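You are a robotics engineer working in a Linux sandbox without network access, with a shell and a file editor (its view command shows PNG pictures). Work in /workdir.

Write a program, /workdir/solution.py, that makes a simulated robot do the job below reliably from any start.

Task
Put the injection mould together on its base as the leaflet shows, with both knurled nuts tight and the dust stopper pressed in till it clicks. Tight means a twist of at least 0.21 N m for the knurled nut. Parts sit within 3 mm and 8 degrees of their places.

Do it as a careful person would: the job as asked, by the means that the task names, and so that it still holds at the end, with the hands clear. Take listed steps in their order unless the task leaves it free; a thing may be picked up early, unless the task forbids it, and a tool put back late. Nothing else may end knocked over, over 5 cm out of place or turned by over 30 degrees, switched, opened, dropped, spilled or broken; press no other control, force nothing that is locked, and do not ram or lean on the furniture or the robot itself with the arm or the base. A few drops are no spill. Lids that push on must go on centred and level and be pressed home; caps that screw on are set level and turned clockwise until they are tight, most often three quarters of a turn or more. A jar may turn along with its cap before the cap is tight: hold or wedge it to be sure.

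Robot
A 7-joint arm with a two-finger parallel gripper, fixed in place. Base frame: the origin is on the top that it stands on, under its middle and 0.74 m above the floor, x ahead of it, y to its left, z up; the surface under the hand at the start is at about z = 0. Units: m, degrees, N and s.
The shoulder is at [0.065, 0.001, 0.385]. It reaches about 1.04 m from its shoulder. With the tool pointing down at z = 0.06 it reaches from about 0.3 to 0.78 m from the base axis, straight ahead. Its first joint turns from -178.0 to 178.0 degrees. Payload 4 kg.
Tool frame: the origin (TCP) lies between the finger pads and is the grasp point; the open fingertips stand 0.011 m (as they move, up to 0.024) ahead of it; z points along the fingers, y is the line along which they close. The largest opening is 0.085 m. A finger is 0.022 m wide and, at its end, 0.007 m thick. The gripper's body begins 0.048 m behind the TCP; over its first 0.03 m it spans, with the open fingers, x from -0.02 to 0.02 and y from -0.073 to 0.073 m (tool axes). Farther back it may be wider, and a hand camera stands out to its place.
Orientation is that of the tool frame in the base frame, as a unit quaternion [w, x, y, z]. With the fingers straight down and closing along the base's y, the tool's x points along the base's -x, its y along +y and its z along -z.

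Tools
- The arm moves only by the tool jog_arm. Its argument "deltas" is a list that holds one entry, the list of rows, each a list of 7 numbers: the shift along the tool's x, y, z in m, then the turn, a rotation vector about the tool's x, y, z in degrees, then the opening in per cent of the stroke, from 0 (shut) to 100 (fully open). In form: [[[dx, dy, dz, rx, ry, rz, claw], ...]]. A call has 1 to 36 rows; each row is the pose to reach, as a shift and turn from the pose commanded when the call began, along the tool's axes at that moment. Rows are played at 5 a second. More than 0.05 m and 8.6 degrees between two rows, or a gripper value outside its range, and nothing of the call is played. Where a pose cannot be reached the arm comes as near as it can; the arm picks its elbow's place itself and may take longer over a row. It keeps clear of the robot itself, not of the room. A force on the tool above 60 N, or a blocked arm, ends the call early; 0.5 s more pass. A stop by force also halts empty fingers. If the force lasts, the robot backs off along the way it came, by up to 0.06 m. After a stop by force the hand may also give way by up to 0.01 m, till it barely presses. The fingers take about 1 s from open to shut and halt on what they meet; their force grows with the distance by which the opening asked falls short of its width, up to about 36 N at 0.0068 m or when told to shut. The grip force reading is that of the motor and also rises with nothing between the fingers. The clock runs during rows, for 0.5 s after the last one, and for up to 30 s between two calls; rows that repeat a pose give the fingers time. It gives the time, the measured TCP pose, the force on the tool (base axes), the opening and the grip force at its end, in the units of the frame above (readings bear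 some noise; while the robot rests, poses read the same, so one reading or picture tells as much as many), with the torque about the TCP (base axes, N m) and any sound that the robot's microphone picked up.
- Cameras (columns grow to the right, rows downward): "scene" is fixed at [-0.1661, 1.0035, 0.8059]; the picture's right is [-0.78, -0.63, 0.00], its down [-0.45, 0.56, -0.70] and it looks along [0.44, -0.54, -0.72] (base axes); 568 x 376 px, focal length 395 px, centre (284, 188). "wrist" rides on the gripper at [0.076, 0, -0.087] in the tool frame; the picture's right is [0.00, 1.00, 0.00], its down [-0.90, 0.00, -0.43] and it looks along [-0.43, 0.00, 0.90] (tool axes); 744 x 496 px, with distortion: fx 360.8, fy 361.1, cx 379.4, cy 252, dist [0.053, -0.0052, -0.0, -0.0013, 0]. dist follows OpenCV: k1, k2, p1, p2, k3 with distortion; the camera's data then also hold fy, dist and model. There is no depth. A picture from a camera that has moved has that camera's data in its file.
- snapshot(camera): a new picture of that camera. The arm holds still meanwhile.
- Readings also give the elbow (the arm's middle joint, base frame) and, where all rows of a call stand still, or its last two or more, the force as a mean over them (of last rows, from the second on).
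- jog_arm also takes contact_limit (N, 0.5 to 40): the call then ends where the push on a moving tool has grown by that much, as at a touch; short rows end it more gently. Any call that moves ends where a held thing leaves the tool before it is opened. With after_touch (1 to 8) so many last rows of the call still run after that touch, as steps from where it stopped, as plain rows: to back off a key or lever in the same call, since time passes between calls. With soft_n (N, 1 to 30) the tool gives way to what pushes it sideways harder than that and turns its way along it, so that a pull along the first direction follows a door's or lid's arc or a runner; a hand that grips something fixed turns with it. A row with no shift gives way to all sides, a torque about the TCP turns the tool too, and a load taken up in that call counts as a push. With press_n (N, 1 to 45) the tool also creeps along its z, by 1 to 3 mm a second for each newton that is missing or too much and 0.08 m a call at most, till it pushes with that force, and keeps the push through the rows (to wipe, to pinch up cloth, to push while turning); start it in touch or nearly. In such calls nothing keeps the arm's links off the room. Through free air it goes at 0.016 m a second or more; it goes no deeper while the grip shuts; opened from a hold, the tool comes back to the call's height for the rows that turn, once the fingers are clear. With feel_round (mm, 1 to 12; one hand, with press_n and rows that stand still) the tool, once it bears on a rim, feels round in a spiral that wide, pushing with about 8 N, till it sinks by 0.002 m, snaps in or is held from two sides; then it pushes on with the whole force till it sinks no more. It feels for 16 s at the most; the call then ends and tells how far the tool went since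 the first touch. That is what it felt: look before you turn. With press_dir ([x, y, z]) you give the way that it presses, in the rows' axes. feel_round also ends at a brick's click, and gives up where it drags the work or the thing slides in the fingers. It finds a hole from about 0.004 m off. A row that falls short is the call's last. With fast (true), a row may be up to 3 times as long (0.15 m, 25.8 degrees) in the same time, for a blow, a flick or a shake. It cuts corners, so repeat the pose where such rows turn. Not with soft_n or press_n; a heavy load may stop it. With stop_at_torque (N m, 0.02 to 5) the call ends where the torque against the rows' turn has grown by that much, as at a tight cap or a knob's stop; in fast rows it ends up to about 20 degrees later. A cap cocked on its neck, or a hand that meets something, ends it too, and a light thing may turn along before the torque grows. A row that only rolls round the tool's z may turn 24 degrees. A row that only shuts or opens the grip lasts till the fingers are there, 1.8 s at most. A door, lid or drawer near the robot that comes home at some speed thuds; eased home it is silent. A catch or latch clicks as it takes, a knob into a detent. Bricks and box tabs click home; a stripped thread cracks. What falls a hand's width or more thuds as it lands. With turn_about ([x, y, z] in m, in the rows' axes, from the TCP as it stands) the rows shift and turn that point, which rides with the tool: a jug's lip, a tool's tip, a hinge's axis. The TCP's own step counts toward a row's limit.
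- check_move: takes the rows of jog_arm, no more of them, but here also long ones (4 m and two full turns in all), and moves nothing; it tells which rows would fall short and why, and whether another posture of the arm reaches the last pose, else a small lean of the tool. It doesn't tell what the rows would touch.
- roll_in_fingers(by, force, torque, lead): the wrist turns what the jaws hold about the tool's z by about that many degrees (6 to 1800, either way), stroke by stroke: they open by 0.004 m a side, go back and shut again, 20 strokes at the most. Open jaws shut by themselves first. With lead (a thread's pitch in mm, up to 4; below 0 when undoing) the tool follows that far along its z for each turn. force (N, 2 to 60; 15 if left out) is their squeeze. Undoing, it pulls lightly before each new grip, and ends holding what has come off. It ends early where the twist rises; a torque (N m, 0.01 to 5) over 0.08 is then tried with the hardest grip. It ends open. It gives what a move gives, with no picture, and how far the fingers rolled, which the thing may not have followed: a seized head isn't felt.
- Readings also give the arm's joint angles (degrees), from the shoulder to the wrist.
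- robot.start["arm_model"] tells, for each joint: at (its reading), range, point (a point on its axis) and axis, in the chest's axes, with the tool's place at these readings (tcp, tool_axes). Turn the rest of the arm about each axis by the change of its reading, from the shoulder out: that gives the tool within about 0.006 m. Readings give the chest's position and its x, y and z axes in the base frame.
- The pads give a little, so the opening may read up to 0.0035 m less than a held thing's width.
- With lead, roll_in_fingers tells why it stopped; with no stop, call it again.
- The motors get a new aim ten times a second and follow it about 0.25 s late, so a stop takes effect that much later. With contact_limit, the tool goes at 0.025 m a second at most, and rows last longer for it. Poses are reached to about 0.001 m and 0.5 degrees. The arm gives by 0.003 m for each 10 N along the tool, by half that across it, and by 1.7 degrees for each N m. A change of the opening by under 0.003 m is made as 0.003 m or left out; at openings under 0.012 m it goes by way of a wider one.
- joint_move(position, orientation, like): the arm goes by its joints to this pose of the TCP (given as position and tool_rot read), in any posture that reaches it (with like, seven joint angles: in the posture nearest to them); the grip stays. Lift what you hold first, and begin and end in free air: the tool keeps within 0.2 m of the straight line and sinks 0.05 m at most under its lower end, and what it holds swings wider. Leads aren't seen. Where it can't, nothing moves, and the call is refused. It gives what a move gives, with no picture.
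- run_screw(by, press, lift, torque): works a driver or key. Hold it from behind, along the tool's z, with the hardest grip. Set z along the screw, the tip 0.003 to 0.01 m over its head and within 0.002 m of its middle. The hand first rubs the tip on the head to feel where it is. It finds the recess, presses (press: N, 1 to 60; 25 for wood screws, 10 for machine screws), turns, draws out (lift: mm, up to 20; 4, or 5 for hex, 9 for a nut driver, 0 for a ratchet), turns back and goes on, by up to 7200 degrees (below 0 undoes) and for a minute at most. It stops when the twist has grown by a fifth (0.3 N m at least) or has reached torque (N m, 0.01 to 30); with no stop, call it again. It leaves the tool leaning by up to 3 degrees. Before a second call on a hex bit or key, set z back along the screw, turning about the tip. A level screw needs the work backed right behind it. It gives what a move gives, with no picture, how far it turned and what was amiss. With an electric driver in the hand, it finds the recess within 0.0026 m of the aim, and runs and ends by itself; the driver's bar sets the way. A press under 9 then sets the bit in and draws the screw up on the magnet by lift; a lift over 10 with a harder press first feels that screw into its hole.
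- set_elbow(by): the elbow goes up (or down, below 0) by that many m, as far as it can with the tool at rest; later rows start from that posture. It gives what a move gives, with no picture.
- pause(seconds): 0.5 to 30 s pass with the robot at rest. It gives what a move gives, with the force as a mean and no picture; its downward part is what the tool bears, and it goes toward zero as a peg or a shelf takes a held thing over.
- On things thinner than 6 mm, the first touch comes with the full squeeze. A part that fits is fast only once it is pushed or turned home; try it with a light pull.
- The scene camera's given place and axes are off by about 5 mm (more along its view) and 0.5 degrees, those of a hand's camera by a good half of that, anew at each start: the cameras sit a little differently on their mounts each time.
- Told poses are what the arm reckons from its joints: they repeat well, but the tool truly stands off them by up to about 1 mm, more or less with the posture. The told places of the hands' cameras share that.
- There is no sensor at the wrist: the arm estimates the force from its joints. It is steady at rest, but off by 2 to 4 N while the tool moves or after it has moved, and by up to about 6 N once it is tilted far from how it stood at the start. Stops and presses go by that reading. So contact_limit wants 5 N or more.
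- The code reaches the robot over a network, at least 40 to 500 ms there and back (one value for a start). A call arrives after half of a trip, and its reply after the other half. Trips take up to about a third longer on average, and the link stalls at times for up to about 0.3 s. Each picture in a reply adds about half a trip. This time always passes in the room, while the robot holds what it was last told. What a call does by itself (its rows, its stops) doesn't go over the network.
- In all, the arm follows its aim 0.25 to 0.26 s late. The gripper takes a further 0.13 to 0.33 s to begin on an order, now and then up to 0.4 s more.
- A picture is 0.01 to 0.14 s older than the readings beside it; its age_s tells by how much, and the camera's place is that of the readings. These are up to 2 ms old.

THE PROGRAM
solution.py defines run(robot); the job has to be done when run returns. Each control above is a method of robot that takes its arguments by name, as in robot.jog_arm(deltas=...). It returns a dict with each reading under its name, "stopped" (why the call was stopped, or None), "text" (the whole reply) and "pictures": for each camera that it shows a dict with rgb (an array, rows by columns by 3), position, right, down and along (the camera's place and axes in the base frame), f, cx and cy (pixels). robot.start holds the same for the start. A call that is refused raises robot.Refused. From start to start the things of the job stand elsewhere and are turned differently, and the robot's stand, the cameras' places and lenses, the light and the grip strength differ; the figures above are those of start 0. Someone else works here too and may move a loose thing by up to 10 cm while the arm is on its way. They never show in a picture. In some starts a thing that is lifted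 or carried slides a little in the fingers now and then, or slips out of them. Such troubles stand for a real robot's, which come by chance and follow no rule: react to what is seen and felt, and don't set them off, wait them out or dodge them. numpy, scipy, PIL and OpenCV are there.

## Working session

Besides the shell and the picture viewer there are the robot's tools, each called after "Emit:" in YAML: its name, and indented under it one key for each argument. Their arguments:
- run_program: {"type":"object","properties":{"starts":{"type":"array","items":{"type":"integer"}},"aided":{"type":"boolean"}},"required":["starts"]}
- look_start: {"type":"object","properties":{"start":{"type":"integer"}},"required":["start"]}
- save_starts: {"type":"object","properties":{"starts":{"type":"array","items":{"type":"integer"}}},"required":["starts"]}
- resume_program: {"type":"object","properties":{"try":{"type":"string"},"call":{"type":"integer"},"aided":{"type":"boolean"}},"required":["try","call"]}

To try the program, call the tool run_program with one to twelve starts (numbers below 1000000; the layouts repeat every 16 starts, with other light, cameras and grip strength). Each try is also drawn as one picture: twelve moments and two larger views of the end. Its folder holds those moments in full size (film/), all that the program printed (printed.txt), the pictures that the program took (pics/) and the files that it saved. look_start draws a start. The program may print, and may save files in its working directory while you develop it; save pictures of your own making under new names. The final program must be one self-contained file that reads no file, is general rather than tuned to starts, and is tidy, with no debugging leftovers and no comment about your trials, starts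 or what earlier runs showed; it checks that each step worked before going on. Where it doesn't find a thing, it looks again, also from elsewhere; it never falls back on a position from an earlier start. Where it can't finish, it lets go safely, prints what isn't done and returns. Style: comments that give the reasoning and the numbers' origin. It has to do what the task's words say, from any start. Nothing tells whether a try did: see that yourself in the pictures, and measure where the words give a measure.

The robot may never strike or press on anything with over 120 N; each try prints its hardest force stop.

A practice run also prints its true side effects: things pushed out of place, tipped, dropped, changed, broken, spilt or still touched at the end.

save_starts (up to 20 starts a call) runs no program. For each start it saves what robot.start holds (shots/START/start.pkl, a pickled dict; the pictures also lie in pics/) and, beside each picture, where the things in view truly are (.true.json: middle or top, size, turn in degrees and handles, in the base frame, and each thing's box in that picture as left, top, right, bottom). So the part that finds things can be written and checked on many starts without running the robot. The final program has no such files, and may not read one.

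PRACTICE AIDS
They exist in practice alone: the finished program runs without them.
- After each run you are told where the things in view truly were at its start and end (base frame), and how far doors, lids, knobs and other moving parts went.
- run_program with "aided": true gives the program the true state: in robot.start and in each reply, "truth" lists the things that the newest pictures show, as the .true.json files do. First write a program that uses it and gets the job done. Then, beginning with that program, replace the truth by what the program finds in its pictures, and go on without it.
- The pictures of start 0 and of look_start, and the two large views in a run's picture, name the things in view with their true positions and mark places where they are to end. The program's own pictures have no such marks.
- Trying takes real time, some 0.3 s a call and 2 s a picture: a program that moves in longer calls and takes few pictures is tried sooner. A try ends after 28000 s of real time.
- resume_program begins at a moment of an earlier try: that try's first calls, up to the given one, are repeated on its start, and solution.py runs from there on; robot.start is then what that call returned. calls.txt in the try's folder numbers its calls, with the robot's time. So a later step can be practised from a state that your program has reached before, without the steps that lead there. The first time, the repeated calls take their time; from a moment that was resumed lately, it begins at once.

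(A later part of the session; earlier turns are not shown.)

```bash
cd /workdir && cat src/f_find.py src/g_arm.py
```

```text
# ---------------------------------------------------------------------------------------------
# Finding things: a patch of colour tells where to look, the edges tell what lies there and how.
# ---------------------------------------------------------------------------------------------
KINDS = {"blue": ["cavity"], "red": ["ejector", "stopper"], "yellow": ["insert", "ring", "spring"],
         "wood": ["rack"], "grey": ["base", "core", "retainer", "spacer", "nut", "bush", "pin"]}
COLOUR_OF = {kind: colour for colour, kinds in KINDS.items() for kind in kinds}
# How far a guess may be off, along and about x, y and z, in mm and degrees.
ON_TABLE, FALLEN = (8, 8, 0.3, 0.3, 0.3, 8), (5, 5, 0.5, 3, 3, 8)
IN_HOLE, ANYHOW = (0.6, 0.6, 2, 0.7, 0.7, 0.7), (3, 3, 3, 8, 8, 8)


def match(kind, rest, picture, patch):
    """Slides the outline of a thing over a patch, turned every way; returns the two best guesses."""
    shape = SHAPES[kind]
    rows, columns = np.nonzero(patch)
    centre = np.array([columns.mean(), rows.mean()])
    level = apply(rest, shape.solids[shape.solids[:, 3:6].prod(1).argmax(), :3])[2]
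    spot = picture.on_level(centre, level)[0] * (1, 1, 0)
    radius = shape.radius * picture.focal[0] / norm(spot - picture.eye)
    # Scaled down so that a turn of half a step moves the outline by less than two pixels.
    scale = min(1.0, 26 / radius)
    half = int(1.6 * radius * scale) + 3
    slide = int(scale * (max(np.ptp(rows), np.ptp(columns)) / 3 + 0.4 * radius)) + 2
    size = 2 * (half + slide) + 1
    windows = []
    for field, gain in zip((*picture.grain, patch.astype(np.float32)), (scale ** -0.5, scale ** -0.5, 0.4)):
        field = cv2.getRectSubPix(field, (round(size / scale),) * 2, tuple(centre))
        field = cv2.GaussianBlur(cv2.resize(field, (size, size), interpolation=cv2.INTER_AREA), (0, 0), 0.8)
        windows.append(np.lib.stride_tricks.sliding_window_view(gain * field, (2 * slide + 1,) * 2))
    upright = abs(rest[2, 2]) > 0.99
    sweep = 1 if kind in ROUND and upright else 360 if kind in (*ROUND, "rack") or not upright else 180
    guesses = []
    for yaw in range(0, sweep, 12 if radius < 20 else 6):
        pose = shift(*spot) @ turn(z=yaw) @ rest
        edges = shape.outline(apply(inv(pose), picture.eye))
        pixels = picture.project(apply(pose, edges[:, :3]))
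        along = picture.project(apply(pose, edges[:, :3] + 0.1 * edges[:, 3:6])) - pixels
        u, v = (along / (norm(along)[:, None] + 1e-9)).T
        inside = (pixels + pixels[::-1] + pixels.mean(0)) / 3
        score = 0
        for window, points, weight in zip(windows, (pixels, pixels, inside), (v * v - u * u, -2 * u * v, 1)):
            cells = np.clip(np.round((points - centre) * scale).astype(int) + half, 0, 2 * half)
            weight = (weight * edges[:, 6] / edges[:, 6].sum()).astype(np.float32)
            score = score + np.tensordot(weight, window[cells[:, 1], cells[:, 0]], 1)
        _, score, _, cell = cv2.minMaxLoc(score)
        guesses.append((score, yaw, centre + (np.array(cell) - slide) / scale))
    best = []
    for score, yaw, pixel in sorted(guesses, key=lambda guess: -guess[0]):
        if len(best) < 2 and all(abs(wrap(yaw - other[1], sweep)) > 20 for other in best):
            best.append((score, yaw, picture.on_level(pixel, level)[0] * (1, 1, 0)))
    return [(score, Thing(kind, shift(*place) @ turn(z=yaw) @ rest)) for score, yaw, place in best]


def find_leaflet(scene):
    """The leaflet is the largest patch of fine dark print on white in the scene camera's picture."""
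    light = scene.rgb.mean(2)
    paper = cv2.morphologyEx(light, cv2.MORPH_CLOSE, np.ones((5, 5), np.uint8))
    ink = (light < 0.8 * paper) & (paper > 0.8 * np.median(light)) & (norm(scene.hue) < 0.3)
    for patch in split(cv2.GaussianBlur(ink.astype(np.float32), (0, 0), 6) > 0.1, 2000):
        for _, leaflet in match("leaflet", RESTS["leaflet"][0], scene, patch):
            if fit([leaflet], [scene], (30, 30, 0.3, 0.3, 0.3, 8), reaches=(8, 6, 4, 3, 2, 2))[0] > 0.45:
                return leaflet
    return None


def split(mask, least):
    """The connected patches of at least so many pixels, largest first."""
    _, labels, sizes, _ = cv2.connectedComponentsWithStats(mask.astype(np.uint8), connectivity=4)
    sizes = sizes[1:, cv2.CC_STAT_AREA]
    return [labels == k + 1 for k in np.argsort(-sizes) if sizes[k] >= least]


def unexplained(picture, things):
    """The mask of the open table top, and for each colour what no known thing accounts for."""
    table = np.zeros(picture.rgb.shape[:2], np.uint8)
    pieces = split(picture.coloured("table"), table.size / 50)
    if pieces:
        cv2.fillConvexPoly(table, cv2.convexHull(cv2.findNonZero(np.any(pieces, 0).astype(np.uint8))), 1)
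    table = table > 0
    hand = picture.shadow(picture.hand, picture.tool, 5) | picture.shadow(SHAPES["stand"], np.eye(4), 2)
    masks = {colour: picture.coloured(colour) & ~hand for colour in KINDS}
    for thing in things:
        if thing.kind in ("leaflet", "prop"):
            table &= ~picture.shadow(thing.shape, thing.pose, 5)
        elif thing.kind in COLOUR_OF:
            free = ~picture.shadow(thing.shape, thing.pose, 2)
            # Holes look grey, and the rim of a coloured part looks like wood.
            for colour in ("grey", "wood", COLOUR_OF[thing.kind]):
                masks[colour] &= free
    return table | hand, {colour: cv2.morphologyEx((mask & table).astype(np.uint8), cv2.MORPH_OPEN, np.ones((3, 3))) > 0
                          for colour, mask in masks.items()}


def view_of(thing, picture, things):
    """The share of the thing's outline that the picture can show."""
    points = apply(thing.pose, thing.shape.points[::3])
    return picture.sees(points, near_line_of_sight(thing, things, picture.eye)).mean()


def has_colour(thing, picture, things):
    """The share of the thing's colour in what the picture shows of its upper side."""
    shape, random = thing.shape, np.random.default_rng(0)
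    points = random.uniform(shape.low, shape.high, (400, 3))
    points = apply(thing.pose, points[shape.distance(points) < -0.8])
    points[:, 2] = 0.25 * points[:, 2] + 0.75 * points[:, 2].max()
    points = points[picture.sees(points, near_line_of_sight(thing, things, picture.eye))]
    columns, rows = np.round(picture.project(points)).astype(int).T
    return picture.coloured(COLOUR_OF[thing.kind])[rows, columns].sum() / (len(points) + 1)


def judge(thing, pictures, things, play, reaches=(3, 2, 1.5)):
    """Fits a thing to the nearest pictures that show its place, and gives it a merit from 0 to 1:
    the share of its edges that are found, if it has the right colour."""
    share = 0.3 if thing.kind == "pin" or thing.lowest > 5 else 0.6
    witnesses = [picture for picture in pictures if view_of(thing, picture, things) > share]
    witnesses = sorted(witnesses, key=lambda picture: norm(picture.eye - thing.middle))[:4]
    thing.merit = fit([thing], witnesses, play, things, reaches)[0] if witnesses else 0.0
    if witnesses and thing.kind != "pin":  # a polished pin has the colour of what is round it
        thing.merit *= min(1, 2 * np.mean([has_colour(thing, picture, things) for picture in witnesses]))
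    return thing.merit


def on_table(thing, picture, things):
    """Whether the table lies all round a thing: a piece of the table's edge looks like a pin."""
    ring = apply(shift(*thing.middle[:2]), circle(2 * thing.shape.radius + 10, 0)[:, :3])
    ring = ring[picture.sees(ring, things)]
    columns, rows = np.round(picture.project(ring)).astype(int).T
    return picture.coloured("table")[rows, columns].sum() >= 0.7 * len(ring)


def identify(patch, colour, picture, pictures, things):
    """The best guess of each kind at what a patch shows, judged by all pictures of its place."""
    rows, columns = np.nonzero(patch)
    spot = picture.on_level((columns.mean(), rows.mean()))[0] * (1, 1, 0)
    found = []
    for fallen in (False, True):
        guesses = []
        for kind in KINDS[colour]:
            for rest in RESTS[kind][1:] * lacking(kind, things) if fallen else RESTS[kind][:1]:
                # Only the top of a metal part may show its colour, and patches may run together.
                if 0.12 < patch.sum() / (picture.shadow(SHAPES[kind], shift(*spot) @ rest).sum() + 1) < 2.5:
                    guesses += match(kind, rest, picture, patch)
        for _, thing in sorted(guesses, key=lambda guess: -guess[0])[:5]:
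            if view_of(thing, picture, things) > 0.5:
                play = FALLEN if fallen else ON_TABLE
                fit([thing], [picture], play, things, (4, 3, 2))
                judge(thing, pictures, things, play)
                explains = (picture.shadow(thing.shape, thing.pose, 2) & patch).sum() / patch.sum()
                thing.merit *= min(1, 1.3 * explains) * (0.9 if fallen else 1)
                if fallen and not on_table(thing, picture, things):
                    continue
                DBG(thing, explains)  # DEV
                found.append(thing)
    best = {thing.kind: thing for thing in sorted(found, key=lambda thing: thing.merit)}
    return sorted(best.values(), key=lambda thing: -thing.merit)


def scan(picture, pictures, things, least, colours=tuple(KINDS)):
    """Adds what is new in the picture to the list of things, if its merit is at least so high."""

    def believed(thing):
        # A piece of a large part can look like a fallen small one, so those are believed last.
        if thing.merit < least or (thing.lean > 5 and least > 0.45):
            return False
        # A small part may lie in a hole of a part of another colour.
        rivals = [other for other in things if COLOUR_OF.get(other.kind, colour) == colour]
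        return (lacking(thing.kind, things) or (thing.merit > 0.6 and thing.lean < 5)) and gap(thing, rivals) > -4

    table, masks = unexplained(picture, things)
    for colour in colours:
        mask = masks[colour]
        while patches := split(mask, 20):
            patch = patches[0]
            key = cv2.boundingRect(patch.astype(np.uint8))
            around = (cv2.dilate(patch.astype(np.uint8), np.ones((7, 7))) > 0) & ~patch
            # A sliver of the floor, the wall or the leaflet has the table on one side only.
            if key not in picture.guesses and table[around].mean() > 0.72:
                picture.guesses[key] = identify(patch, colour, picture, pictures, things)
            thing = next(filter(believed, picture.guesses.get(key, ())), None)
            if thing:
                things.append(thing)
            mask &= ~(picture.shadow(thing.shape, thing.pose, 2) if thing else patch)


def attitudes(kind):
    """Turns of a part about its middle, so close that neighbours differ by about 5 mm at its rim."""
    shape = SHAPES[kind]
    step = max(np.degrees(5 / shape.radius), 8)
    for tip in np.arange(0, 50 if kind in PLATES else 91 if kind in (*EITHER_WAY_UP, "ring") else 181, step):
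        yaws = np.linspace(0, 360, int(360 * np.sin(np.radians(tip)) / step) + 1, endpoint=False)
        for yaw, spin in itertools.product(yaws, [0] if kind in ROUND else np.arange(0, 180, step)):
            yield turn(z=yaw) @ turn(y=tip) @ turn(z=spin) @ shift(*-shape.middle)


def skyline(things, places):
    """How high the things rise over these places on the table, found by halving."""
    heights = np.zeros(len(places))
    for step in 64 / 2 ** np.arange(8):
        probes = places + (heights + step)[:, None] * UP
        heights += step * np.any([thing.shape.hides(apply(inv(thing.pose), probes), apply(inv(thing.pose), 1e6 * UP), -1)
                                  for thing in things], 0)
    return heights


def novelty(kind, picture, things):
    """The picture's grain and the part's colour, each less what the known things account for."""
    known = picture.shadow(picture.hand, picture.tool, 3).astype(np.uint8)
    colour = picture.coloured(COLOUR_OF[kind]) & (known == 0) & (kind != "pin")
    for thing in things:
        points = apply(thing.pose, thing.shape.outline(apply(inv(thing.pose), picture.eye))[:, :3])
        for pixel in picture.project(points[picture.sees(points, near_line_of_sight(thing, things, picture.eye))]):
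            cv2.circle(known, np.round(pixel).astype(int), 3, 1, -1)
        if COLOUR_OF.get(thing.kind) == COLOUR_OF[kind]:
            colour &= ~picture.shadow(thing.shape, thing.pose, 1)
    fields = np.dstack([*(grain * (known == 0) for grain in picture.grain), colour]).astype(np.float32)
    return cv2.GaussianBlur(fields, (0, 0), max(1.3, SHAPES[kind].radius / 30))


def hunt(kind, spot, pictures, things):
    """Looks for a part that has fallen on or against other things: it is laid on them in every
    attitude and at every place round the spot. Returns the guesses that fit and do not float."""
    shape, random = SHAPES[kind], np.random.default_rng(0)
    cell, span = max(3, shape.radius / 14), 145
    count = int((span + shape.radius) / cell) + 1
    grid = np.mgrid[-count:count + 1, -count:count + 1].reshape(2, -1).T
    places = np.c_[spot[:2] + cell * grid, np.zeros(len(grid))]
    heights, inner = skyline(things, places), np.flatnonzero(cell * norm(grid) < span)
    fields = [novelty(kind, picture, things) for picture in pictures]

    def score(attitude, middles, samples):
        total = 0
        for picture, field in zip(pictures, fields):
            edges = shape.outline(apply(inv(attitude), picture.eye - middles.mean(0)))
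            size = edges[:, 6].sum() ** 0.3  # a longer outline that fits is better evidence
            edges = edges[random.choice(len(edges), samples, p=edges[:, 6] / edges[:, 6].sum())]
            points = apply(attitude, edges[:, :3])
            pixels = picture.project(middles[:, None] + points)
            along = np.diff(picture.project(middles.mean(0) + [points, points + 0.1 * edges[:, 3:6] @ attitude[:3, :3].T]), axis=0)[0]
            u, v = (along / (norm(along)[:, None] + 1e-9)).T
            grain = picture.sample(pixels, field)
            colour = picture.sample(0.6 * pixels + 0.4 * pixels.mean(1, keepdims=True), field)[..., 2]
            total = total + size * (grain[..., 0] * (v * v - u * u) - grain[..., 1] * 2 * u * v + 0.3 * colour).mean(1)
        return total

    guesses = []
    for attitude in attitudes(kind):
        points = apply(attitude, shape.points[::3])
        under = np.round(points[:, :2] / cell).astype(int) @ (2 * count + 1, 1)
        middles = places[inner] + (heights[inner[:, None] + under] - points[:, 2]).max(1)[:, None] * UP
        middles = middles[np.argsort(-score(attitude, middles, 10))[:60]]
        # It may have sunk into a pocket or a hole, which the skyline does not show.
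        middles = np.vstack([middles - sunk * UP for sunk in (0, 3, 6, 9)])
        scores = score(attitude, middles, 60)
        guesses.append((scores.max(), Thing(kind, shift(*middles[scores.argmax()]) @ attitude)))
    guesses = [thing for _, thing in sorted(guesses, key=lambda guess: -guess[0])[:60]]
    levels = np.array([apply(rest, shape.middle)[2] for rest in RESTS[kind]])
    return [thing for thing in guesses
            if judge(thing, pictures, things, ANYHOW, (6, 4, 3, 2, 1.5)) > (0.42 if kind == "pin" else 0.48)
            and thing.lowest > -3 and (gap(thing, things) < 2.5 or abs(levels - thing.middle[2]).min() < 2.5)]


# ---------------------------------------------------------------------------------------------
# The arm. Its sizes are those of robot.start["arm_model"].
# ---------------------------------------------------------------------------------------------
SHOULDER = np.array([60.0, 0.0, 385.0])
UPPER_ARM, FOREARM = 421.0, 315.0
HAND_LENGTH = 309.5     # from the wrist joint to the TCP
STROKE = 85.0
DOWN = turn(x=180)      # fingers down, camera toward +x
ROW_MM, ROW_DEGREES = 44.0, 7.5  # a little under what jog_arm takes
SIDE, ROLL, BEND, TWIST = 3, 4, 5, 6  # places in a stance


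def forearm(distance, bearing, height):
    """The frame at the wrist whose z points back along the forearm, with the elbow up."""
    rise = height - SHOULDER[2]
    stretch = np.hypot(distance, rise)
    corner = np.arccos(np.clip((FOREARM ** 2 + stretch ** 2 - UPPER_ARM ** 2) / (2 * FOREARM * stretch), -1, 1))
    return (shift(*SHOULDER) @ turn(z=bearing) @ shift(distance, 0, rise)
            @ turn(y=np.degrees(corner - np.arctan2(rise, distance)) - 90))


def stance(pose):
    """A tool pose in terms that suit the arm: the wrist's distance, bearing and height, a small
    sideways lean that is left to the elbow, and the angles of the wrist's three joints."""
    wrist = apply(pose, (0, 0, -HAND_LENGTH))
    x, y, _ = wrist - SHOULDER
    place = np.hypot(x, y), np.degrees(np.arctan2(y, x)), wrist[2]
    local = inv(forearm(*place)) @ pose @ DOWN
    side = np.clip(np.degrees(np.arctan2(-local[1, 2], abs(local[2, 2]))), -4, 4)
    local = turn(x=-side) @ local
    roll = wrap(np.degrees(np.arctan2(local[1, 2].round(6), local[0, 2])), 180) if abs(side) == 4 else 0.0
    local = turn(z=-roll) @ local
    bend = np.degrees(np.arctan2(local[0, 2], local[2, 2]))
    return np.array([*place, side, roll, bend, yaw_of(turn(y=-bend) @ local)])


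def pose_of(stance):
    *place, side, roll, bend, twist = stance
    return forearm(*place) @ turn(x=side) @ turn(z=roll) @ turn(y=bend) @ turn(z=twist) @ DOWN @ shift(z=HAND_LENGTH)


def leaning(distance, bearing, height, lean):
    """The tool pose with the wrist so far out and the TCP so high, leaning away from the robot."""
    pose = shift(*SHOULDER) @ turn(z=bearing) @ shift(distance) @ turn(y=-lean) @ DOWN @ shift(z=HAND_LENGTH)
    return shift(z=height - pose[2, 3]) @ pose


def reachable(pose):
    """The elbow's range lets the wrist be 243 to 735 mm from the shoulder; the wrist bends by 117
    and twists by 175 degrees either way. All are kept with a margin."""
    distance, bearing, height, _, _, bend, twist = stance(pose)
    return (distance > 255 and np.hypot(distance, height - SHOULDER[2]) < 728
            and abs(bearing) < 150 and abs(bend) < 112 and abs(twist) < 160)


def straight(start, end, step=ROW_MM):
    """Poses along the straight way from start (left out) to end."""
    spin = turn_of(inv(start) @ end)
    way = end[:3, 3] - start[:3, 3]
    count = int(max(norm(way) / step, norm(spin) / ROW_DEGREES)) + 1
    return [shift(*way * k / count) @ start @ turn(*spin * k / count) for k in range(1, count + 1)]


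def sweep(start, end):
    """Poses from one stance (left out) to another: the way that the joints would take."""
    count = 1
    while True:
        poses = [pose_of(start + (end - start) * k / count) for k in range(count + 1)]
        steps = [inv(a) @ b for a, b in zip(poses, poses[1:])]
        excess = max(max(norm(s[:3, 3]) / ROW_MM, norm(turn_of(s)) / ROW_DEGREES) for s in steps)
        if excess <= 1:
            return poses[1:]
        count = int(count * excess) + 1


class Arm:
    """Rows count from the pose last commanded, the aim, which no reply tells. The joints move in
    small steps, so the measured pose lies round the aim at random; a Kalman filter tracks it."""
    SCATTER = np.diag(np.square([0.35, 0.35, 0.5, 0.2, 0.2, 0.2]))  # mm and degrees, as measured

    def __init__(self, robot):
        self.robot, self.mount, self.opening = robot, Mount(), STROKE
        self.restart(robot.start)

    def read(self, reply):
        w, x, y, z = reply["tool_rot"]
        self.pose = frame(1000 * np.array(reply["position"]), Rotation.from_quat([x, y, z, w]).as_matrix())
        self.reply, self.width = reply, 1000 * reply["width"]
        log_reply(self)  # DEV

    def restart(self, reply):
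        """After a call that chose its own end, only the measured pose tells where the aim is."""
        self.read(reply)
        self.aim, self.doubt = self.pose, 9 * self.SCATTER

    def track(self, aim, free):
        """Carries the doubt over to a new aim; in free air, the measured pose corrects it."""
        back = inv(aim) @ self.aim
        carry = np.kron(np.eye(2), back[:3, :3])
        carry[:3, 3:] = np.radians(np.cross(back[:3, 3], back[:3, :3].T).T)
        self.aim, self.doubt = aim, carry @ self.doubt @ carry.T + self.SCATTER / 100
        if free:
            miss = inv(aim) @ self.pose
            gain = self.doubt @ np.linalg.inv(self.doubt + self.SCATTER)
            change = gain @ np.r_[miss[:3, 3], turn_of(miss)]
            self.aim, self.doubt = aim @ shift(*change[:3]) @ turn(*change[3:]), self.doubt - gain @ self.doubt
            log('      . miss', miss[:3, 3], turn_of(miss), 'change', change)  # DEV

    def stance_near(self, pose):
        """The wrist can reach a pose in two ways, half a turn apart; this is the one it is nearer to."""
        joints, one = np.array(self.reply["joint angles"][4:]), stance(pose)
        other = one * (1, 1, 1, 1, 1, -1, 1) + (0, 0, 0, 0, np.copysign(180, joints[0]), 0, 180)
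        near = min(one, other, key=lambda way: abs(way[ROLL] - joints[0]) + 3 * abs(way[BEND] - joints[1]))
        wound = joints[0] + joints[2] - near[ROLL]
        near[TWIST] = wound + wrap(near[TWIST] - wound)
        return near

    def rows(self, poses):
        steps = [inv(self.aim) @ pose for pose in poses]
        return [[[*map(float, step[:3, 3] / 1000), *map(float, turn_of(step)), 100 * self.opening / STROKE]
                 for step in steps]]

    def play(self, poses, **options):
        """Goes through the poses; false if it was stopped or fell short."""
        for first in range(0, len(poses), 22):  # 22 rows turn by less than half a turn
            part = poses[first:first + 22]
            self.read(self.robot.jog_arm(deltas=self.rows(part + part[-1:]), **options))
            miss = inv(self.pose) @ part[-1]
            if self.reply["stopped"] or norm(miss[:3, 3]) > 6 or norm(turn_of(miss)) > 2:
                self.restart(self.reply)
                return False
            self.track(part[-1], free=not options)
        return True

    def go(self, pose, step=ROW_MM, **options):
        return self.play(straight(self.aim, pose, step), **options)

    def press(self, force, poses=None, **options):
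        """Presses straight down, however the tool leans."""
        down = (self.aim[:3, :3].T @ -UP).tolist()
        rows = self.rows(poses or [self.aim] * 10)
        self.restart(self.robot.jog_arm(deltas=rows, press_n=force, press_dir=down, **options))

    def roll(self, by, torque):
        """Turns a nut clockwise, following a pitch of 1 mm; tells why it stopped, if it did."""
        self.restart(self.robot.roll_in_fingers(by=by, force=30, torque=torque, lead=1.0))
        self.opening = self.width
        return self.reply["stopped"] or ""

    def set_fingers(self, opening):
        self.opening = float(np.clip(opening, 0, STROKE))
        self.read(self.robot.jog_arm(deltas=self.rows([self.aim] * 3)))

    def raise_elbow(self):
        """The arm lets its elbow sink sideways over time, which eats up the wrist's range."""
        wrist = self.pose[:3, 3] - HAND_LENGTH * self.pose[:3, 2] - SHOULDER
        elbow = 1000 * np.array(self.reply["elbow"]) - SHOULDER
        if angle(np.cross(wrist, elbow), np.cross(wrist, UP)) > 20:
            self.restart(self.robot.set_elbow(by=0.3))

    @property
    def tangled(self):
        """Where the tool comes in line with the forearm, the wrist's first joint may swing half
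        round; it is then close to its end, and so is the last joint."""
        return abs(self.reply["joint angles"][4]) > 120

    def untangle(self):
        """With the tool nearly in line with the forearm, those two joints turn back on the spot."""
        x, y, z, w = Rotation.from_matrix(self.aim[:3, :3]).as_quat().tolist()
        with contextlib.suppress(self.robot.Refused):
            self.restart(self.robot.joint_move(position=(self.aim[:3, 3] / 1000).tolist(), orientation=[w, x, y, z],
                                               like=[float(stance(self.aim)[1]), 8, 0, 122, 0, 15, 0]))

    def look(self):
        data = self.robot.snapshot(camera="wrist")["pictures"]["wrist"]
        keep_picture(self, data)  # DEV
        return Picture(data, self.mount, self.pose, self.width)
```

```bash
cd /workdir && cat src/h_plan.py src/i_bench.py
```

```text
# ---------------------------------------------------------------------------------------------
# Planning grips.
# ---------------------------------------------------------------------------------------------
# For each kind, best first: the height of the pinch on the part, how far the fingertips reach
# past it, the yaw of the tool on the part, and the width there. The tips stay 2 mm or more above
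# the table or a shoulder, and the palm above the posts and pins.
PINCHES = {
    "spacer": [(46, 6, 0, 56), (46, 6, 90, 26), (26, 6, 0, 56), (26, 6, 90, 26)],
    "insert": [(16, 3, 0, 35), (16, 3, 90, 20.6), (7, 3, 0, 40), (7, 3, 90, 26)],
    "ejector": [(6, 3.5, 0, 56)], "retainer": [(5, 2.3, 0, 56)],
    "core": [(10, 7, 0, 56)], "cavity": [(9, 6, 0, 56)],
    "pin": [(46, 5, 0, 6), (54, 5, 0, 6), (30, 4, 0, 6), (16, 4, 0, 6), (67, 5, 0, 6)],  # by its top it swivels
    "spring": [(24, 6, 0, 16), (14, 4, 0, 16)], "nut": [(8, 5, 0, 29.4)],
    "bush": [(26, 5, 0, 26), (30, 3, 0, 26), (22, 3, 0, 26)], "ring": [(6, 3.5, 0, 52)],
    "stopper": [(13, 3.5, 0, 19.8), (16, 3, 0, 19.8), (10, 3, 0, 19.8)],
}
STEEPEST = 53   # at a larger lean of the tool the wrist comes down on the table
HOVER = 70      # the camera's axis crosses the tool's about so far ahead of the TCP


@dataclasses.dataclass
class Plan:
    tool: np.ndarray    # the tool's pose in the part's frame
    width: float
    pick: np.ndarray    # the part's pose, turned within its symmetry to suit the grip
    opening: float
    cost: float


def hand_at(pose, opening):
    return Thing("hand", pose, hand_shape(round(opening), True))


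def upright_over(spot, height, opening):
    """The tool pose with the fingertips so high over a spot, and the camera away from the robot."""
    x, y, _ = spot - SHOULDER
    return shift(*spot) @ turn(z=np.degrees(np.arctan2(y, x))) @ shift(z=height + fingertip(opening)) @ DOWN


def alike(kind, pose):
    """The poses in which the part would look and fit the same."""
    step = 180
    if kind in ROUND:
        across = np.cross(UP, pose[:3, 2])
        if norm(across) < 0.15:
            step = 15
        else:  # its y is laid level, for the fingers to close along
            across /= norm(across)
            pose = frame(pose[:3, 3], np.c_[np.cross(across, pose[:3, 2]), across, pose[:3, 2]])
    poses = [pose @ turn(z=yaw) for yaw in range(0, 360, step)]
    if kind in EITHER_WAY_UP and pose[2, 2] < 0.5:
        poses += [other @ shift(z=SHAPES[kind].high[2]) @ turn(y=180) for other in poses]
    return poses


def grips(kind, *leans):
    """The ways to hold a part while it leans by these angles: (cost, tool pose in its frame, width)."""
    # Leaning pads come down on the table with a corner, so a lying part is taken near that corner.
    asides = np.linspace(-8.5, 8.5, 9) if max(leans) > 15 else (0, 2.5, -2.5, 6.5, -6.5)
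    found = []
    for (rank, (height, depth, yaw, width)), tilt, shallower, aside in itertools.product(
            enumerate(PINCHES[kind]), np.arange(-180, 180, 7.5), (0, 2), asides):
        tool_leans = [abs(abs(tilt) - lean) for lean in leans]
        if max(tool_leans) <= STEEPEST:
            tool = (shift(z=height) @ turn(z=yaw) @ turn(y=tilt) @ DOWN
                    @ shift(aside, 0, depth - shallower - fingertip(width)))
            cost = sum(tool_leans) / 16 + 1.5 * rank + shallower * (1 if depth > 3 else 2) + abs(aside) / 3
            found.append((cost, tool, width))
    return sorted(found, key=lambda grip: grip[0])


def stands(poses, tool, width, steepest, short=0.0):
    """Those of the part's poses in which the hand comes from above and stays clear of the table,
    each with the hand's pose.

    short: so far above its place the part may be let go, if the hand cannot follow further.
    """
    poses = np.reshape(poses, (-1, 4, 4))
    hands = shift(z=short) @ poses @ tool
    fine = (abs(hands[:, 2, 1]) < 0.75) & (-hands[:, 2, 2] > np.cos(np.radians(steepest + 0.5)))
    fine[fine] = (hand_shape(round(width), True).points @ hands[fine, 2, :3].T + hands[fine, 2, 3] > 1.2).all(0)
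    return list(zip(poses[fine], hands[fine]))


def best_stand(stands, width, things, spares=(12, 6)):
    """Of these stands, that in which the hand best gets in and out: (cost, pose, opening)."""
    twists = [abs(stance(hand)[TWIST]) + abs(stance(hand)[ROLL]) / 2 for _, hand in stands]
    best = None
    for twist, (pose, hand) in sorted(zip(twists, stands), key=lambda choice: choice[0]):
        cost = max(twist - 60, 0) / 25 + twist / 200
        if best and best[0] <= cost:
            break
        if not all(map(reachable, (hand, hand @ shift(z=-HOVER), shift(z=120) @ hand))):
            continue
        for spare in spares:
            if best and best[0] <= cost + (spares[0] - spare) / 4:
                break
            room = 8.0
            for back in (0, 8, 16, 30, 50, HOVER):
                room = gap(hand_at(hand @ shift(z=-back), width + spare), things, room)
                if room > 1.5 and back:
                    room = gap(hand_at(shift(z=back) @ hand, width), things, room)
                if room <= 1.5:
                    break
            total = cost + (spares[0] - spare) / 4 + (8 - room)
            if room > 1.5 and not (best and best[0] <= total):
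                best = (total, pose, width + spare)
    return best


def plan_move(part, goals, things, steepest=STEEPEST, skew=0):
    """The best grip that takes the part from where it is to one of the goals, or None.

    skew: the fingers come so many degrees askew, and turn the part as they shut.
    """
    others = [thing for thing in things if thing is not part]
    picks, puts = alike(part.kind, part.pose), [pose for goal in goals for pose in alike(part.kind, goal)]
    if skew:
        picks = [shift(*part.middle) @ turn(z=side * skew) @ shift(*-part.middle) @ pose for pose in picks for side in (1, -1)]
    model, best, first = Thing(part.kind, np.eye(4)), None, np.inf
    leans = [min(angle(pose[:3, 2], UP) for pose in poses) for poses in (picks, puts)]
    for cost, tool, width in grips(part.kind, *leans):
        if best and cost > min(best.cost, first + 3):
            break
        here, there = stands(picks, tool, width, STEEPEST), stands(puts, tool, width, steepest, 2.5)
        if not (here and there and gap(hand_at(tool, width + 1.5), [model], 1.0) > 0.1):
            continue
        # Askew, the part is wider between the pads.
        between = apply(inv(here[0][1]) @ part.pose, part.shape.points)
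        askew = 2 * np.abs(between[np.abs(between[:, 0]) < 13, 1]).max(initial=width / 2) - width
        pick = best_stand(here, width, others, (askew + 9,) if skew else (12, 6))
        put = pick and best_stand(there, width, others)
        if put and not (best and best.cost <= cost + pick[0] + put[0]):
            best, first = Plan(tool, width, *pick[1:], cost + pick[0] + put[0]), min(first, cost)
    return best


def steepest_for(kind):
    """A nut is turned about the tool's axis, so the tool must stand upright on it."""
    return 0 if kind == "nut" else STEEPEST


def plan_seating(part, seat, things):
    return plan_move(part, [seat.pose], things, steepest_for(part.kind))


def strain(pose):
    """How far a pose is from an easy one: upright, untwisted, the wrist bent and not too near."""
    distance, _, _, _, _, bend, twist = stance(pose)
    return angle(pose[:3, 2], -UP) + abs(twist) / 10 + max(300 - distance, 0) + 2 * max(25 - abs(bend), 0)


def fingers_behind(part, axes, aside, things):
    """The tool pose with the shut fingertips just behind a part, to push it along the x of the
    axes, and how far they are from it; None if the hand cannot get there."""
    points = apply(inv(axes), apply(part.pose, part.shape.points))
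    rear = points[abs(points[:, 1] - aside) < 11, 0].min(initial=0)
    height = max(part.lowest + 3, part.middle[2] - 8)
    tools = [axes @ shift(rear, aside) @ turn(y=lean) @ turn(z=twist) @ DOWN
             for lean in range(-50, 51, 5) for twist in (0, 180)]
    for tool in sorted((shift(z=height - hand_at(tool, 0).lowest) @ tool for tool in tools), key=strain):
        for behind in range(-12, 50, 3):
            pose = shift(*-behind * axes[:3, 0]) @ tool
            if (space := gap(hand_at(pose, 0), [part])) > 5:
                way_in = [pose @ shift(z=-back) for back in (0, 20, 45, HOVER)]
                if all(reachable(step) and gap(hand_at(step, 0), things) > 3 for step in way_in):
                    return pose, space
                break
    return None


def plan_nudge(part, seat, things, is_table):
    """For a part that cannot be gripped where it lies: the tool poses between which the shut
    fingertips push it to a better place. A plate that is pushed near one end also turns."""
    others = [thing for thing in things if thing is not part]
    fixed = [thing for thing in others if thing.kind not in PINCHES]
    flat, choices = part.kind in PLATES, []
    for yaw, end, length in itertools.product(range(0, 360, 30), (0, 1, -1) if flat else (0,), (45, 80) if flat else (30, 55)):
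        axes = shift(*part.middle) @ turn(z=yaw_of(part.pose) + yaw)
        if end and abs(wrap(yaw - 90, 180)) > 30:
            continue
        moved = Thing(part.kind, axes @ shift(length * (0.7 if end else 1)) @ turn(z=-0.45 * end * length) @ inv(axes) @ part.pose)
        if gap(moved, fixed) > min(gap(part, fixed), 5) - 1:
            # With the tool upright, the arm works from 300 to 715 mm from the shoulder.
            beyond = max(abs(norm((moved.middle - SHOULDER)[:2]) - 507) - 207, 0)
            ahead = apply(axes, (length + part.shape.radius, 0, -part.middle[2]))
            cost = (beyond / 3 + length / 20 - gap(moved, others) + 15 * (not is_table(ahead))
                    + flat * abs(wrap(yaw, 90)) / 6)
            choices.append((cost, axes, end * (part.shape.high[0] - 18), length, moved))
    pushes = []
    for cost, axes, aside, length, moved in sorted(choices, key=lambda choice: choice[0]):
        if len(pushes) < 6 and (found := fingers_behind(part, axes, aside, others)):
            start, end = found[0], shift(*(length + found[1]) * axes[:3, 0]) @ found[0]
            if reachable(end) and all(gap(hand_at(pose, 0), fixed) > 3 for pose in straight(start, end, 15)):
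                pushes.append((cost + 20 * (not plan_seating(moved, seat, others)) - min(gap(hand_at(end, 0), others), 0), start, end))
    return min(pushes, key=lambda push: push[0])[1:] if pushes else None


# ---------------------------------------------------------------------------------------------
# What is known about the table.
# ---------------------------------------------------------------------------------------------
class Trouble(Exception):
    """A move did not work out; the step can be tried again."""


# The leaflet's steps: each part with its seat in the base's frame.
STEPS = ([("spacer", (x, 0, 20)) for x in POSTS] + [("ejector", (0, 0, 20))]
         + [("pin", (x, y, 26)) for x, y in PINS] + [("retainer", (0, 0, 32))]
         + [("spring", (x, 0, 42)) for x in GUIDES] + [("core", (0, 0, 72))]
         + [("insert", (x, 0, 82)) for x in POCKETS] + [("cavity", (0, 0, 92))]
         + [("nut", (x, 0, 110)) for x in POSTS]
         + [("bush", (0, 0, 92)), ("ring", (0, 0, 110)), ("stopper", (0, 0, 119))])


class Bench:
    def __init__(self):
        self.things = [Thing("stand", np.eye(4))]
        self.mould = []      # the base and the parts that are home on it
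        self.pictures = []   # those of the survey; they tell where the table top is
        self.last_seen = {}  # for each kind, where one went missing
        self.missed = []     # where the fingers have found nothing to take

    def seat(self, step):
        return Thing(step[0], self.mould[0].pose @ shift(*step[1]))

    def steps_left(self):
        return [step for step in STEPS if not any(
            part.kind == step[0] and np.allclose(part.pose, self.seat(step).pose) for part in self.mould)]

    def known(self, kind):
        return [thing for thing in self.things if thing.kind == kind]

    def loose(self, kind):
        return [thing for thing in self.known(kind) if thing not in self.mould]

    def but(self, *left_out):
        return [thing for thing in self.things if thing not in left_out]

    def forget(self, thing):
        self.things.remove(thing)
        self.last_seen[thing.kind] = thing.middle

    def set_leaflet(self, scene):
        if leaflet := find_leaflet(scene):
            self.things = self.but(*self.known("leaflet"), *self.known("prop"))
            self.things += [leaflet, Thing("prop", leaflet.pose @ inv(RESTS["leaflet"][0]))]

    def take_stock(self, scene, pictures):
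        """Finds everything in the survey. The large coloured things come first, since seeing
        them from several places tells how the cameras truly sit."""
        self.pictures, mount = pictures, pictures[0].mount
        mount.learn_table(pictures)
        fixed = list(self.things)
        for picture in pictures:
            scan(picture, [picture], self.things, 0.46, ("blue", "red", "wood"))
            picture.guesses.clear()
        marks = [thing for thing in self.things if thing.kind in ("cavity", "ejector", "rack")]
        self.things = fixed + marks
        if marks:
            fit(marks, pictures, ON_TABLE, fixed, (8, 6, 4, 3, 2, 1.5), mount=mount)
            fit(marks, [scene], [0.01] * 6, fixed, (6, 5, 4, 3, 2, 1.5), mount=scene.mount)
            self.set_leaflet(scene)
        self.take_in(pictures, (0.62, 0.5, 0.42, 0.3))

    def take_in(self, pictures, merits, seat=None):
        """Adds what the pictures show of new things, the clearest first."""
        for least in merits:
            for picture in pictures:
                scan(picture, pictures, self.things, least)
            if least == merits[0]:
                self.try_holes(pictures, seat)

    def try_holes(self, pictures, seat):
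        """Looks for missing parts where they stand off the table: the pins in their rack, which
        may lie either way round, and the part that is due on its way down to its seat."""
        guesses = [Thing("pin", rack.pose @ shift(side * x, 0, 10))
                   for rack in self.known("rack") for side in (1, -1) for x in RACK_HOLES]
        if seat:
            guesses += [Thing(seat.kind, shift(z=lift) @ seat.pose) for lift in np.arange(0, 125 - seat.pose[2, 3], 3)]
        guesses = [thing for thing in guesses
                   if lacking(thing.kind, self.things) and judge(thing, pictures, self.things, IN_HOLE) > 0.42]
        for thing in sorted(guesses, key=lambda thing: -thing.merit):
            if lacking(thing.kind, self.things) and gap(thing, self.known(thing.kind)) > 0:
                self.things.append(thing)
                log('   hole', desc(thing))  # DEV

    def find_strays(self, kind, spot, pictures):
        """Looks for parts that are not flat on the table. These vie with weak finds that are."""
        weak = [thing for thing in self.loose(kind) if thing.merit < 0.55 and thing.lean > 5]
        if weak or lacking(kind, self.things):
            self.things = self.but(*weak)
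            guesses = weak + hunt(kind, spot, pictures, self.things)
            worth = {thing: thing.merit + 0.05 * (thing in weak)
                     - 0.08 * sum(norm(thing.middle - place) < 8 for place in self.missed) for thing in guesses}
            for thing in sorted(guesses, key=worth.get, reverse=True):
                if lacking(kind, self.things) and worth[thing] > 0.33 and all(
                        norm(thing.middle - other.middle) > 15 and gap(thing, [other]) > -2 for other in self.known(kind)):
                    self.things.append(thing)
                    log('   stray', desc(thing), thing in weak)  # DEV

    def check_pins(self, pictures):
        """Till the retainer holds them, the pins can be knocked over."""
        if all(part.kind != "retainer" for part in self.mould):
            for pin in [part for part in self.mould if part.kind == "pin"]:
                close = [picture for picture in pictures
                         if norm(picture.eye - pin.middle) < 330 and view_of(pin, picture, self.things) > 0.5]
                if close and judge(ghost := Thing("pin", pin.pose), close, self.but(pin), IN_HOLE) < 0.3:
                    log('   toppled', desc(ghost))  # DEV
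                    self.mould.remove(pin)
                    self.forget(pin)
                elif close: log('   refit standing', desc(ghost))  # DEV

    def calibrate(self, close):
        """Close views from all sides fix the base, and the camera's seat on the hand."""
        marks = [thing for thing in self.things if thing.kind in ("base", "ring", *PLATES) and all(
            view_of(thing, picture, self.things) < 0.6 or has_colour(thing, picture, self.things) > 0.5
            for picture in close)]
        quality = fit(marks, close + self.pictures, (3, 3, 0.3, 0.03, 0.03, 3), self.things, (4, 3, 2, 2, 1.5), mount=close[0].mount)
        log('calibrated', np.round(quality, 2))  # DEV
        self.pictures += close

    def refit(self, thing, picture):
        """Fits a loose thing anew; false if the picture shows that it is no longer there."""
        if view_of(thing, picture, self.things) < (0.35 if thing.kind == "pin" else 0.65):
            return True
        if thing.lean > 5 or thing.lowest > 2:
            play = (1.5, 1.5, 0.2, 0.5, 0.5, 0.5) if thing.kind == "pin" and thing.lean < 5 else (3, 3, 0.7, 3, 3, 6)
        else:
            play = (3, 3, 0.2, 0.2, 0.2, 3)
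        before = thing.middle  # DEV
        judge(thing, [picture], self.things, play, (6, 4, 3, 2, 1.5))
        if thing.kind == "pin" and thing.lean > 80:  # its head is told from its tip only from near
            other = Thing("pin", shift(*thing.middle) @ turn(z=180) @ shift(*-thing.middle) @ thing.pose)
            if judge(other, [picture], self.but(thing), play, (6, 4, 3, 2, 1.5)) > thing.merit + 0.03:
                thing.pose, thing.merit = other.pose, other.merit
            log('   ends', round(thing.merit, 2), round(other.merit, 2))  # DEV
        if thing.lean > 5 and thing.lowest < 1:
            thing.pose = shift(z=-thing.lowest) @ thing.pose
        log('   refit', desc(thing), 'moved', thing.middle - before)  # DEV
        return thing.merit > (0.35 if thing.kind == "pin" and thing.lean < 5 else 0.27)

    def update(self, pictures, held=None, merits=(0.4,), seat=None):
        """Brings what is known up to date with new pictures: things may have been moved."""
        self.check_pins(pictures)
        for picture in pictures:
            for thing in self.but(*self.mould, held):
                off = picture.eye - thing.middle
                # A grazing view from afar places a thing badly.
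                if thing.kind in COLOUR_OF and norm(off[:2]) < 2 * off[2] + 100 and not self.refit(thing, picture):
                    log('   gone', desc(thing))  # DEV
                    self.forget(thing)
        self.take_in(pictures, merits, seat)

    def mould_shift(self, picture):
        """How the mould seems moved in this picture. The error of the arm and of the camera's
        place is the same for the held part, so it drops out between the two."""
        whole = joined(self.mould)
        before = whole.pose
        quality = fit([whole], [picture], (0.7, 0.7, 0.3, 0.1, 0.1, 0.3), self.but(*self.mould), (3, 2, 1.5, 1.5))[0]
        log('   mould', round(quality, 2), (inv(before) @ whole.pose)[:3, 3], turn_of(inv(before) @ whole.pose))  # DEV
        return whole.pose @ inv(before)

    def is_table(self, points):
        return any(picture.shows_table(np.reshape(points, (-1, 3))) for picture in self.pictures)

    def free_spots(self, part):
        """Bare places on the table, within easy reach, nearest to the part first."""
        room = part.shape.radius + 40
        ring = circle(2 * room - 40, 0)[::3, :3]
        spots = []
        for reach, bearing in itertools.product(range(360, 660, 30), range(-100, 101, 5)):
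            spot = apply(turn(z=bearing), (reach, 0, 0)) + SHOULDER * (1, 1, 0)
            if (all(other.shape.distance(apply(inv(other.pose), [spot + 10 * UP]))[0] > room for other in self.but(part))
                    and self.is_table(spot + ring)):
                spots.append(spot)
        return sorted(spots, key=lambda spot: norm(spot - part.middle))

    def stages(self, part, seat):
        """Sets of poses on the table from which the part is easier to take to its seat, if given."""
        spots = self.free_spots(part)[:3]
        for spot in spots:
            goals = [shift(*spot) @ turn(z=yaw) for yaw in ([0] if part.kind in ROUND else range(0, 180, 30))]
            yield [goal for goal in goals if not seat or plan_seating(Thing(part.kind, goal), seat, self.but(part))]
        # What is upside down or hemmed in is first laid on its side, so that it can be stood up there.
        for spot, rest in itertools.product(spots, RESTS[part.kind]):
            if part.lean > 15 and abs(rest[2, 2]) < 0.1:
                goals = [shift(*spot) @ turn(z=yaw) @ rest for yaw in range(0, 360, 30)]
                upright = [shift(*spot) @ turn(z=yaw) for yaw in ([0] if part.kind in ROUND else range(0, 180, 30))]
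                yield [goal for goal in goals if not seat or plan_move(Thing(part.kind, goal), upright, self.but(part))]

    def plan(self, seat, hand):
        """The part to take next, and how: straight to the seat if that can be done, else to a
        better place on the table; failing that, a neighbour that is in the way goes first."""
        parts = sorted(self.loose(seat.kind), key=lambda part: (part.merit < 0.45, norm(part.middle - hand)))
        # A part that has fallen onto the mould must be off it before another goes on.
        parts = [part for part in parts if gap(part, self.mould) < 3 and part.middle[2] > 25] or parts
        for part in parts:
            if plan := plan_seating(part, seat, self.things):
                return part, plan
        neighbours = [thing for thing in self.but(*self.mould, *parts) if thing.kind in PINCHES
                      and seat.kind not in PLATES and thing.lowest < 2 and gap(thing, parts, 50) < 50]
        for part in parts + sorted(neighbours, key=lambda thing: gap(thing, parts, 50)):
            for goals in filter(None, self.stages(part, part in parts and seat)):
                # Fingers that come askew do for a part that is only shifted, not turned over.
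                shifted = abs(part.lean - angle(goals[0][:3, 2], UP)) < 30
                turns = part.kind in ("spacer", "insert") or part.lean > 15
                plans = {skew: plan_move(part, goals, self.things, skew=skew)
                         for skew in ((0, 15, 30, 45) if shifted and turns else (0,))}
                if skews := [skew for skew in plans if plans[skew]]:
                    return part, plans[min(skews, key=lambda skew: plans[skew].cost + (skew / 10) ** 1.5 + 3 * bool(skew))]
        return parts[0], None
```

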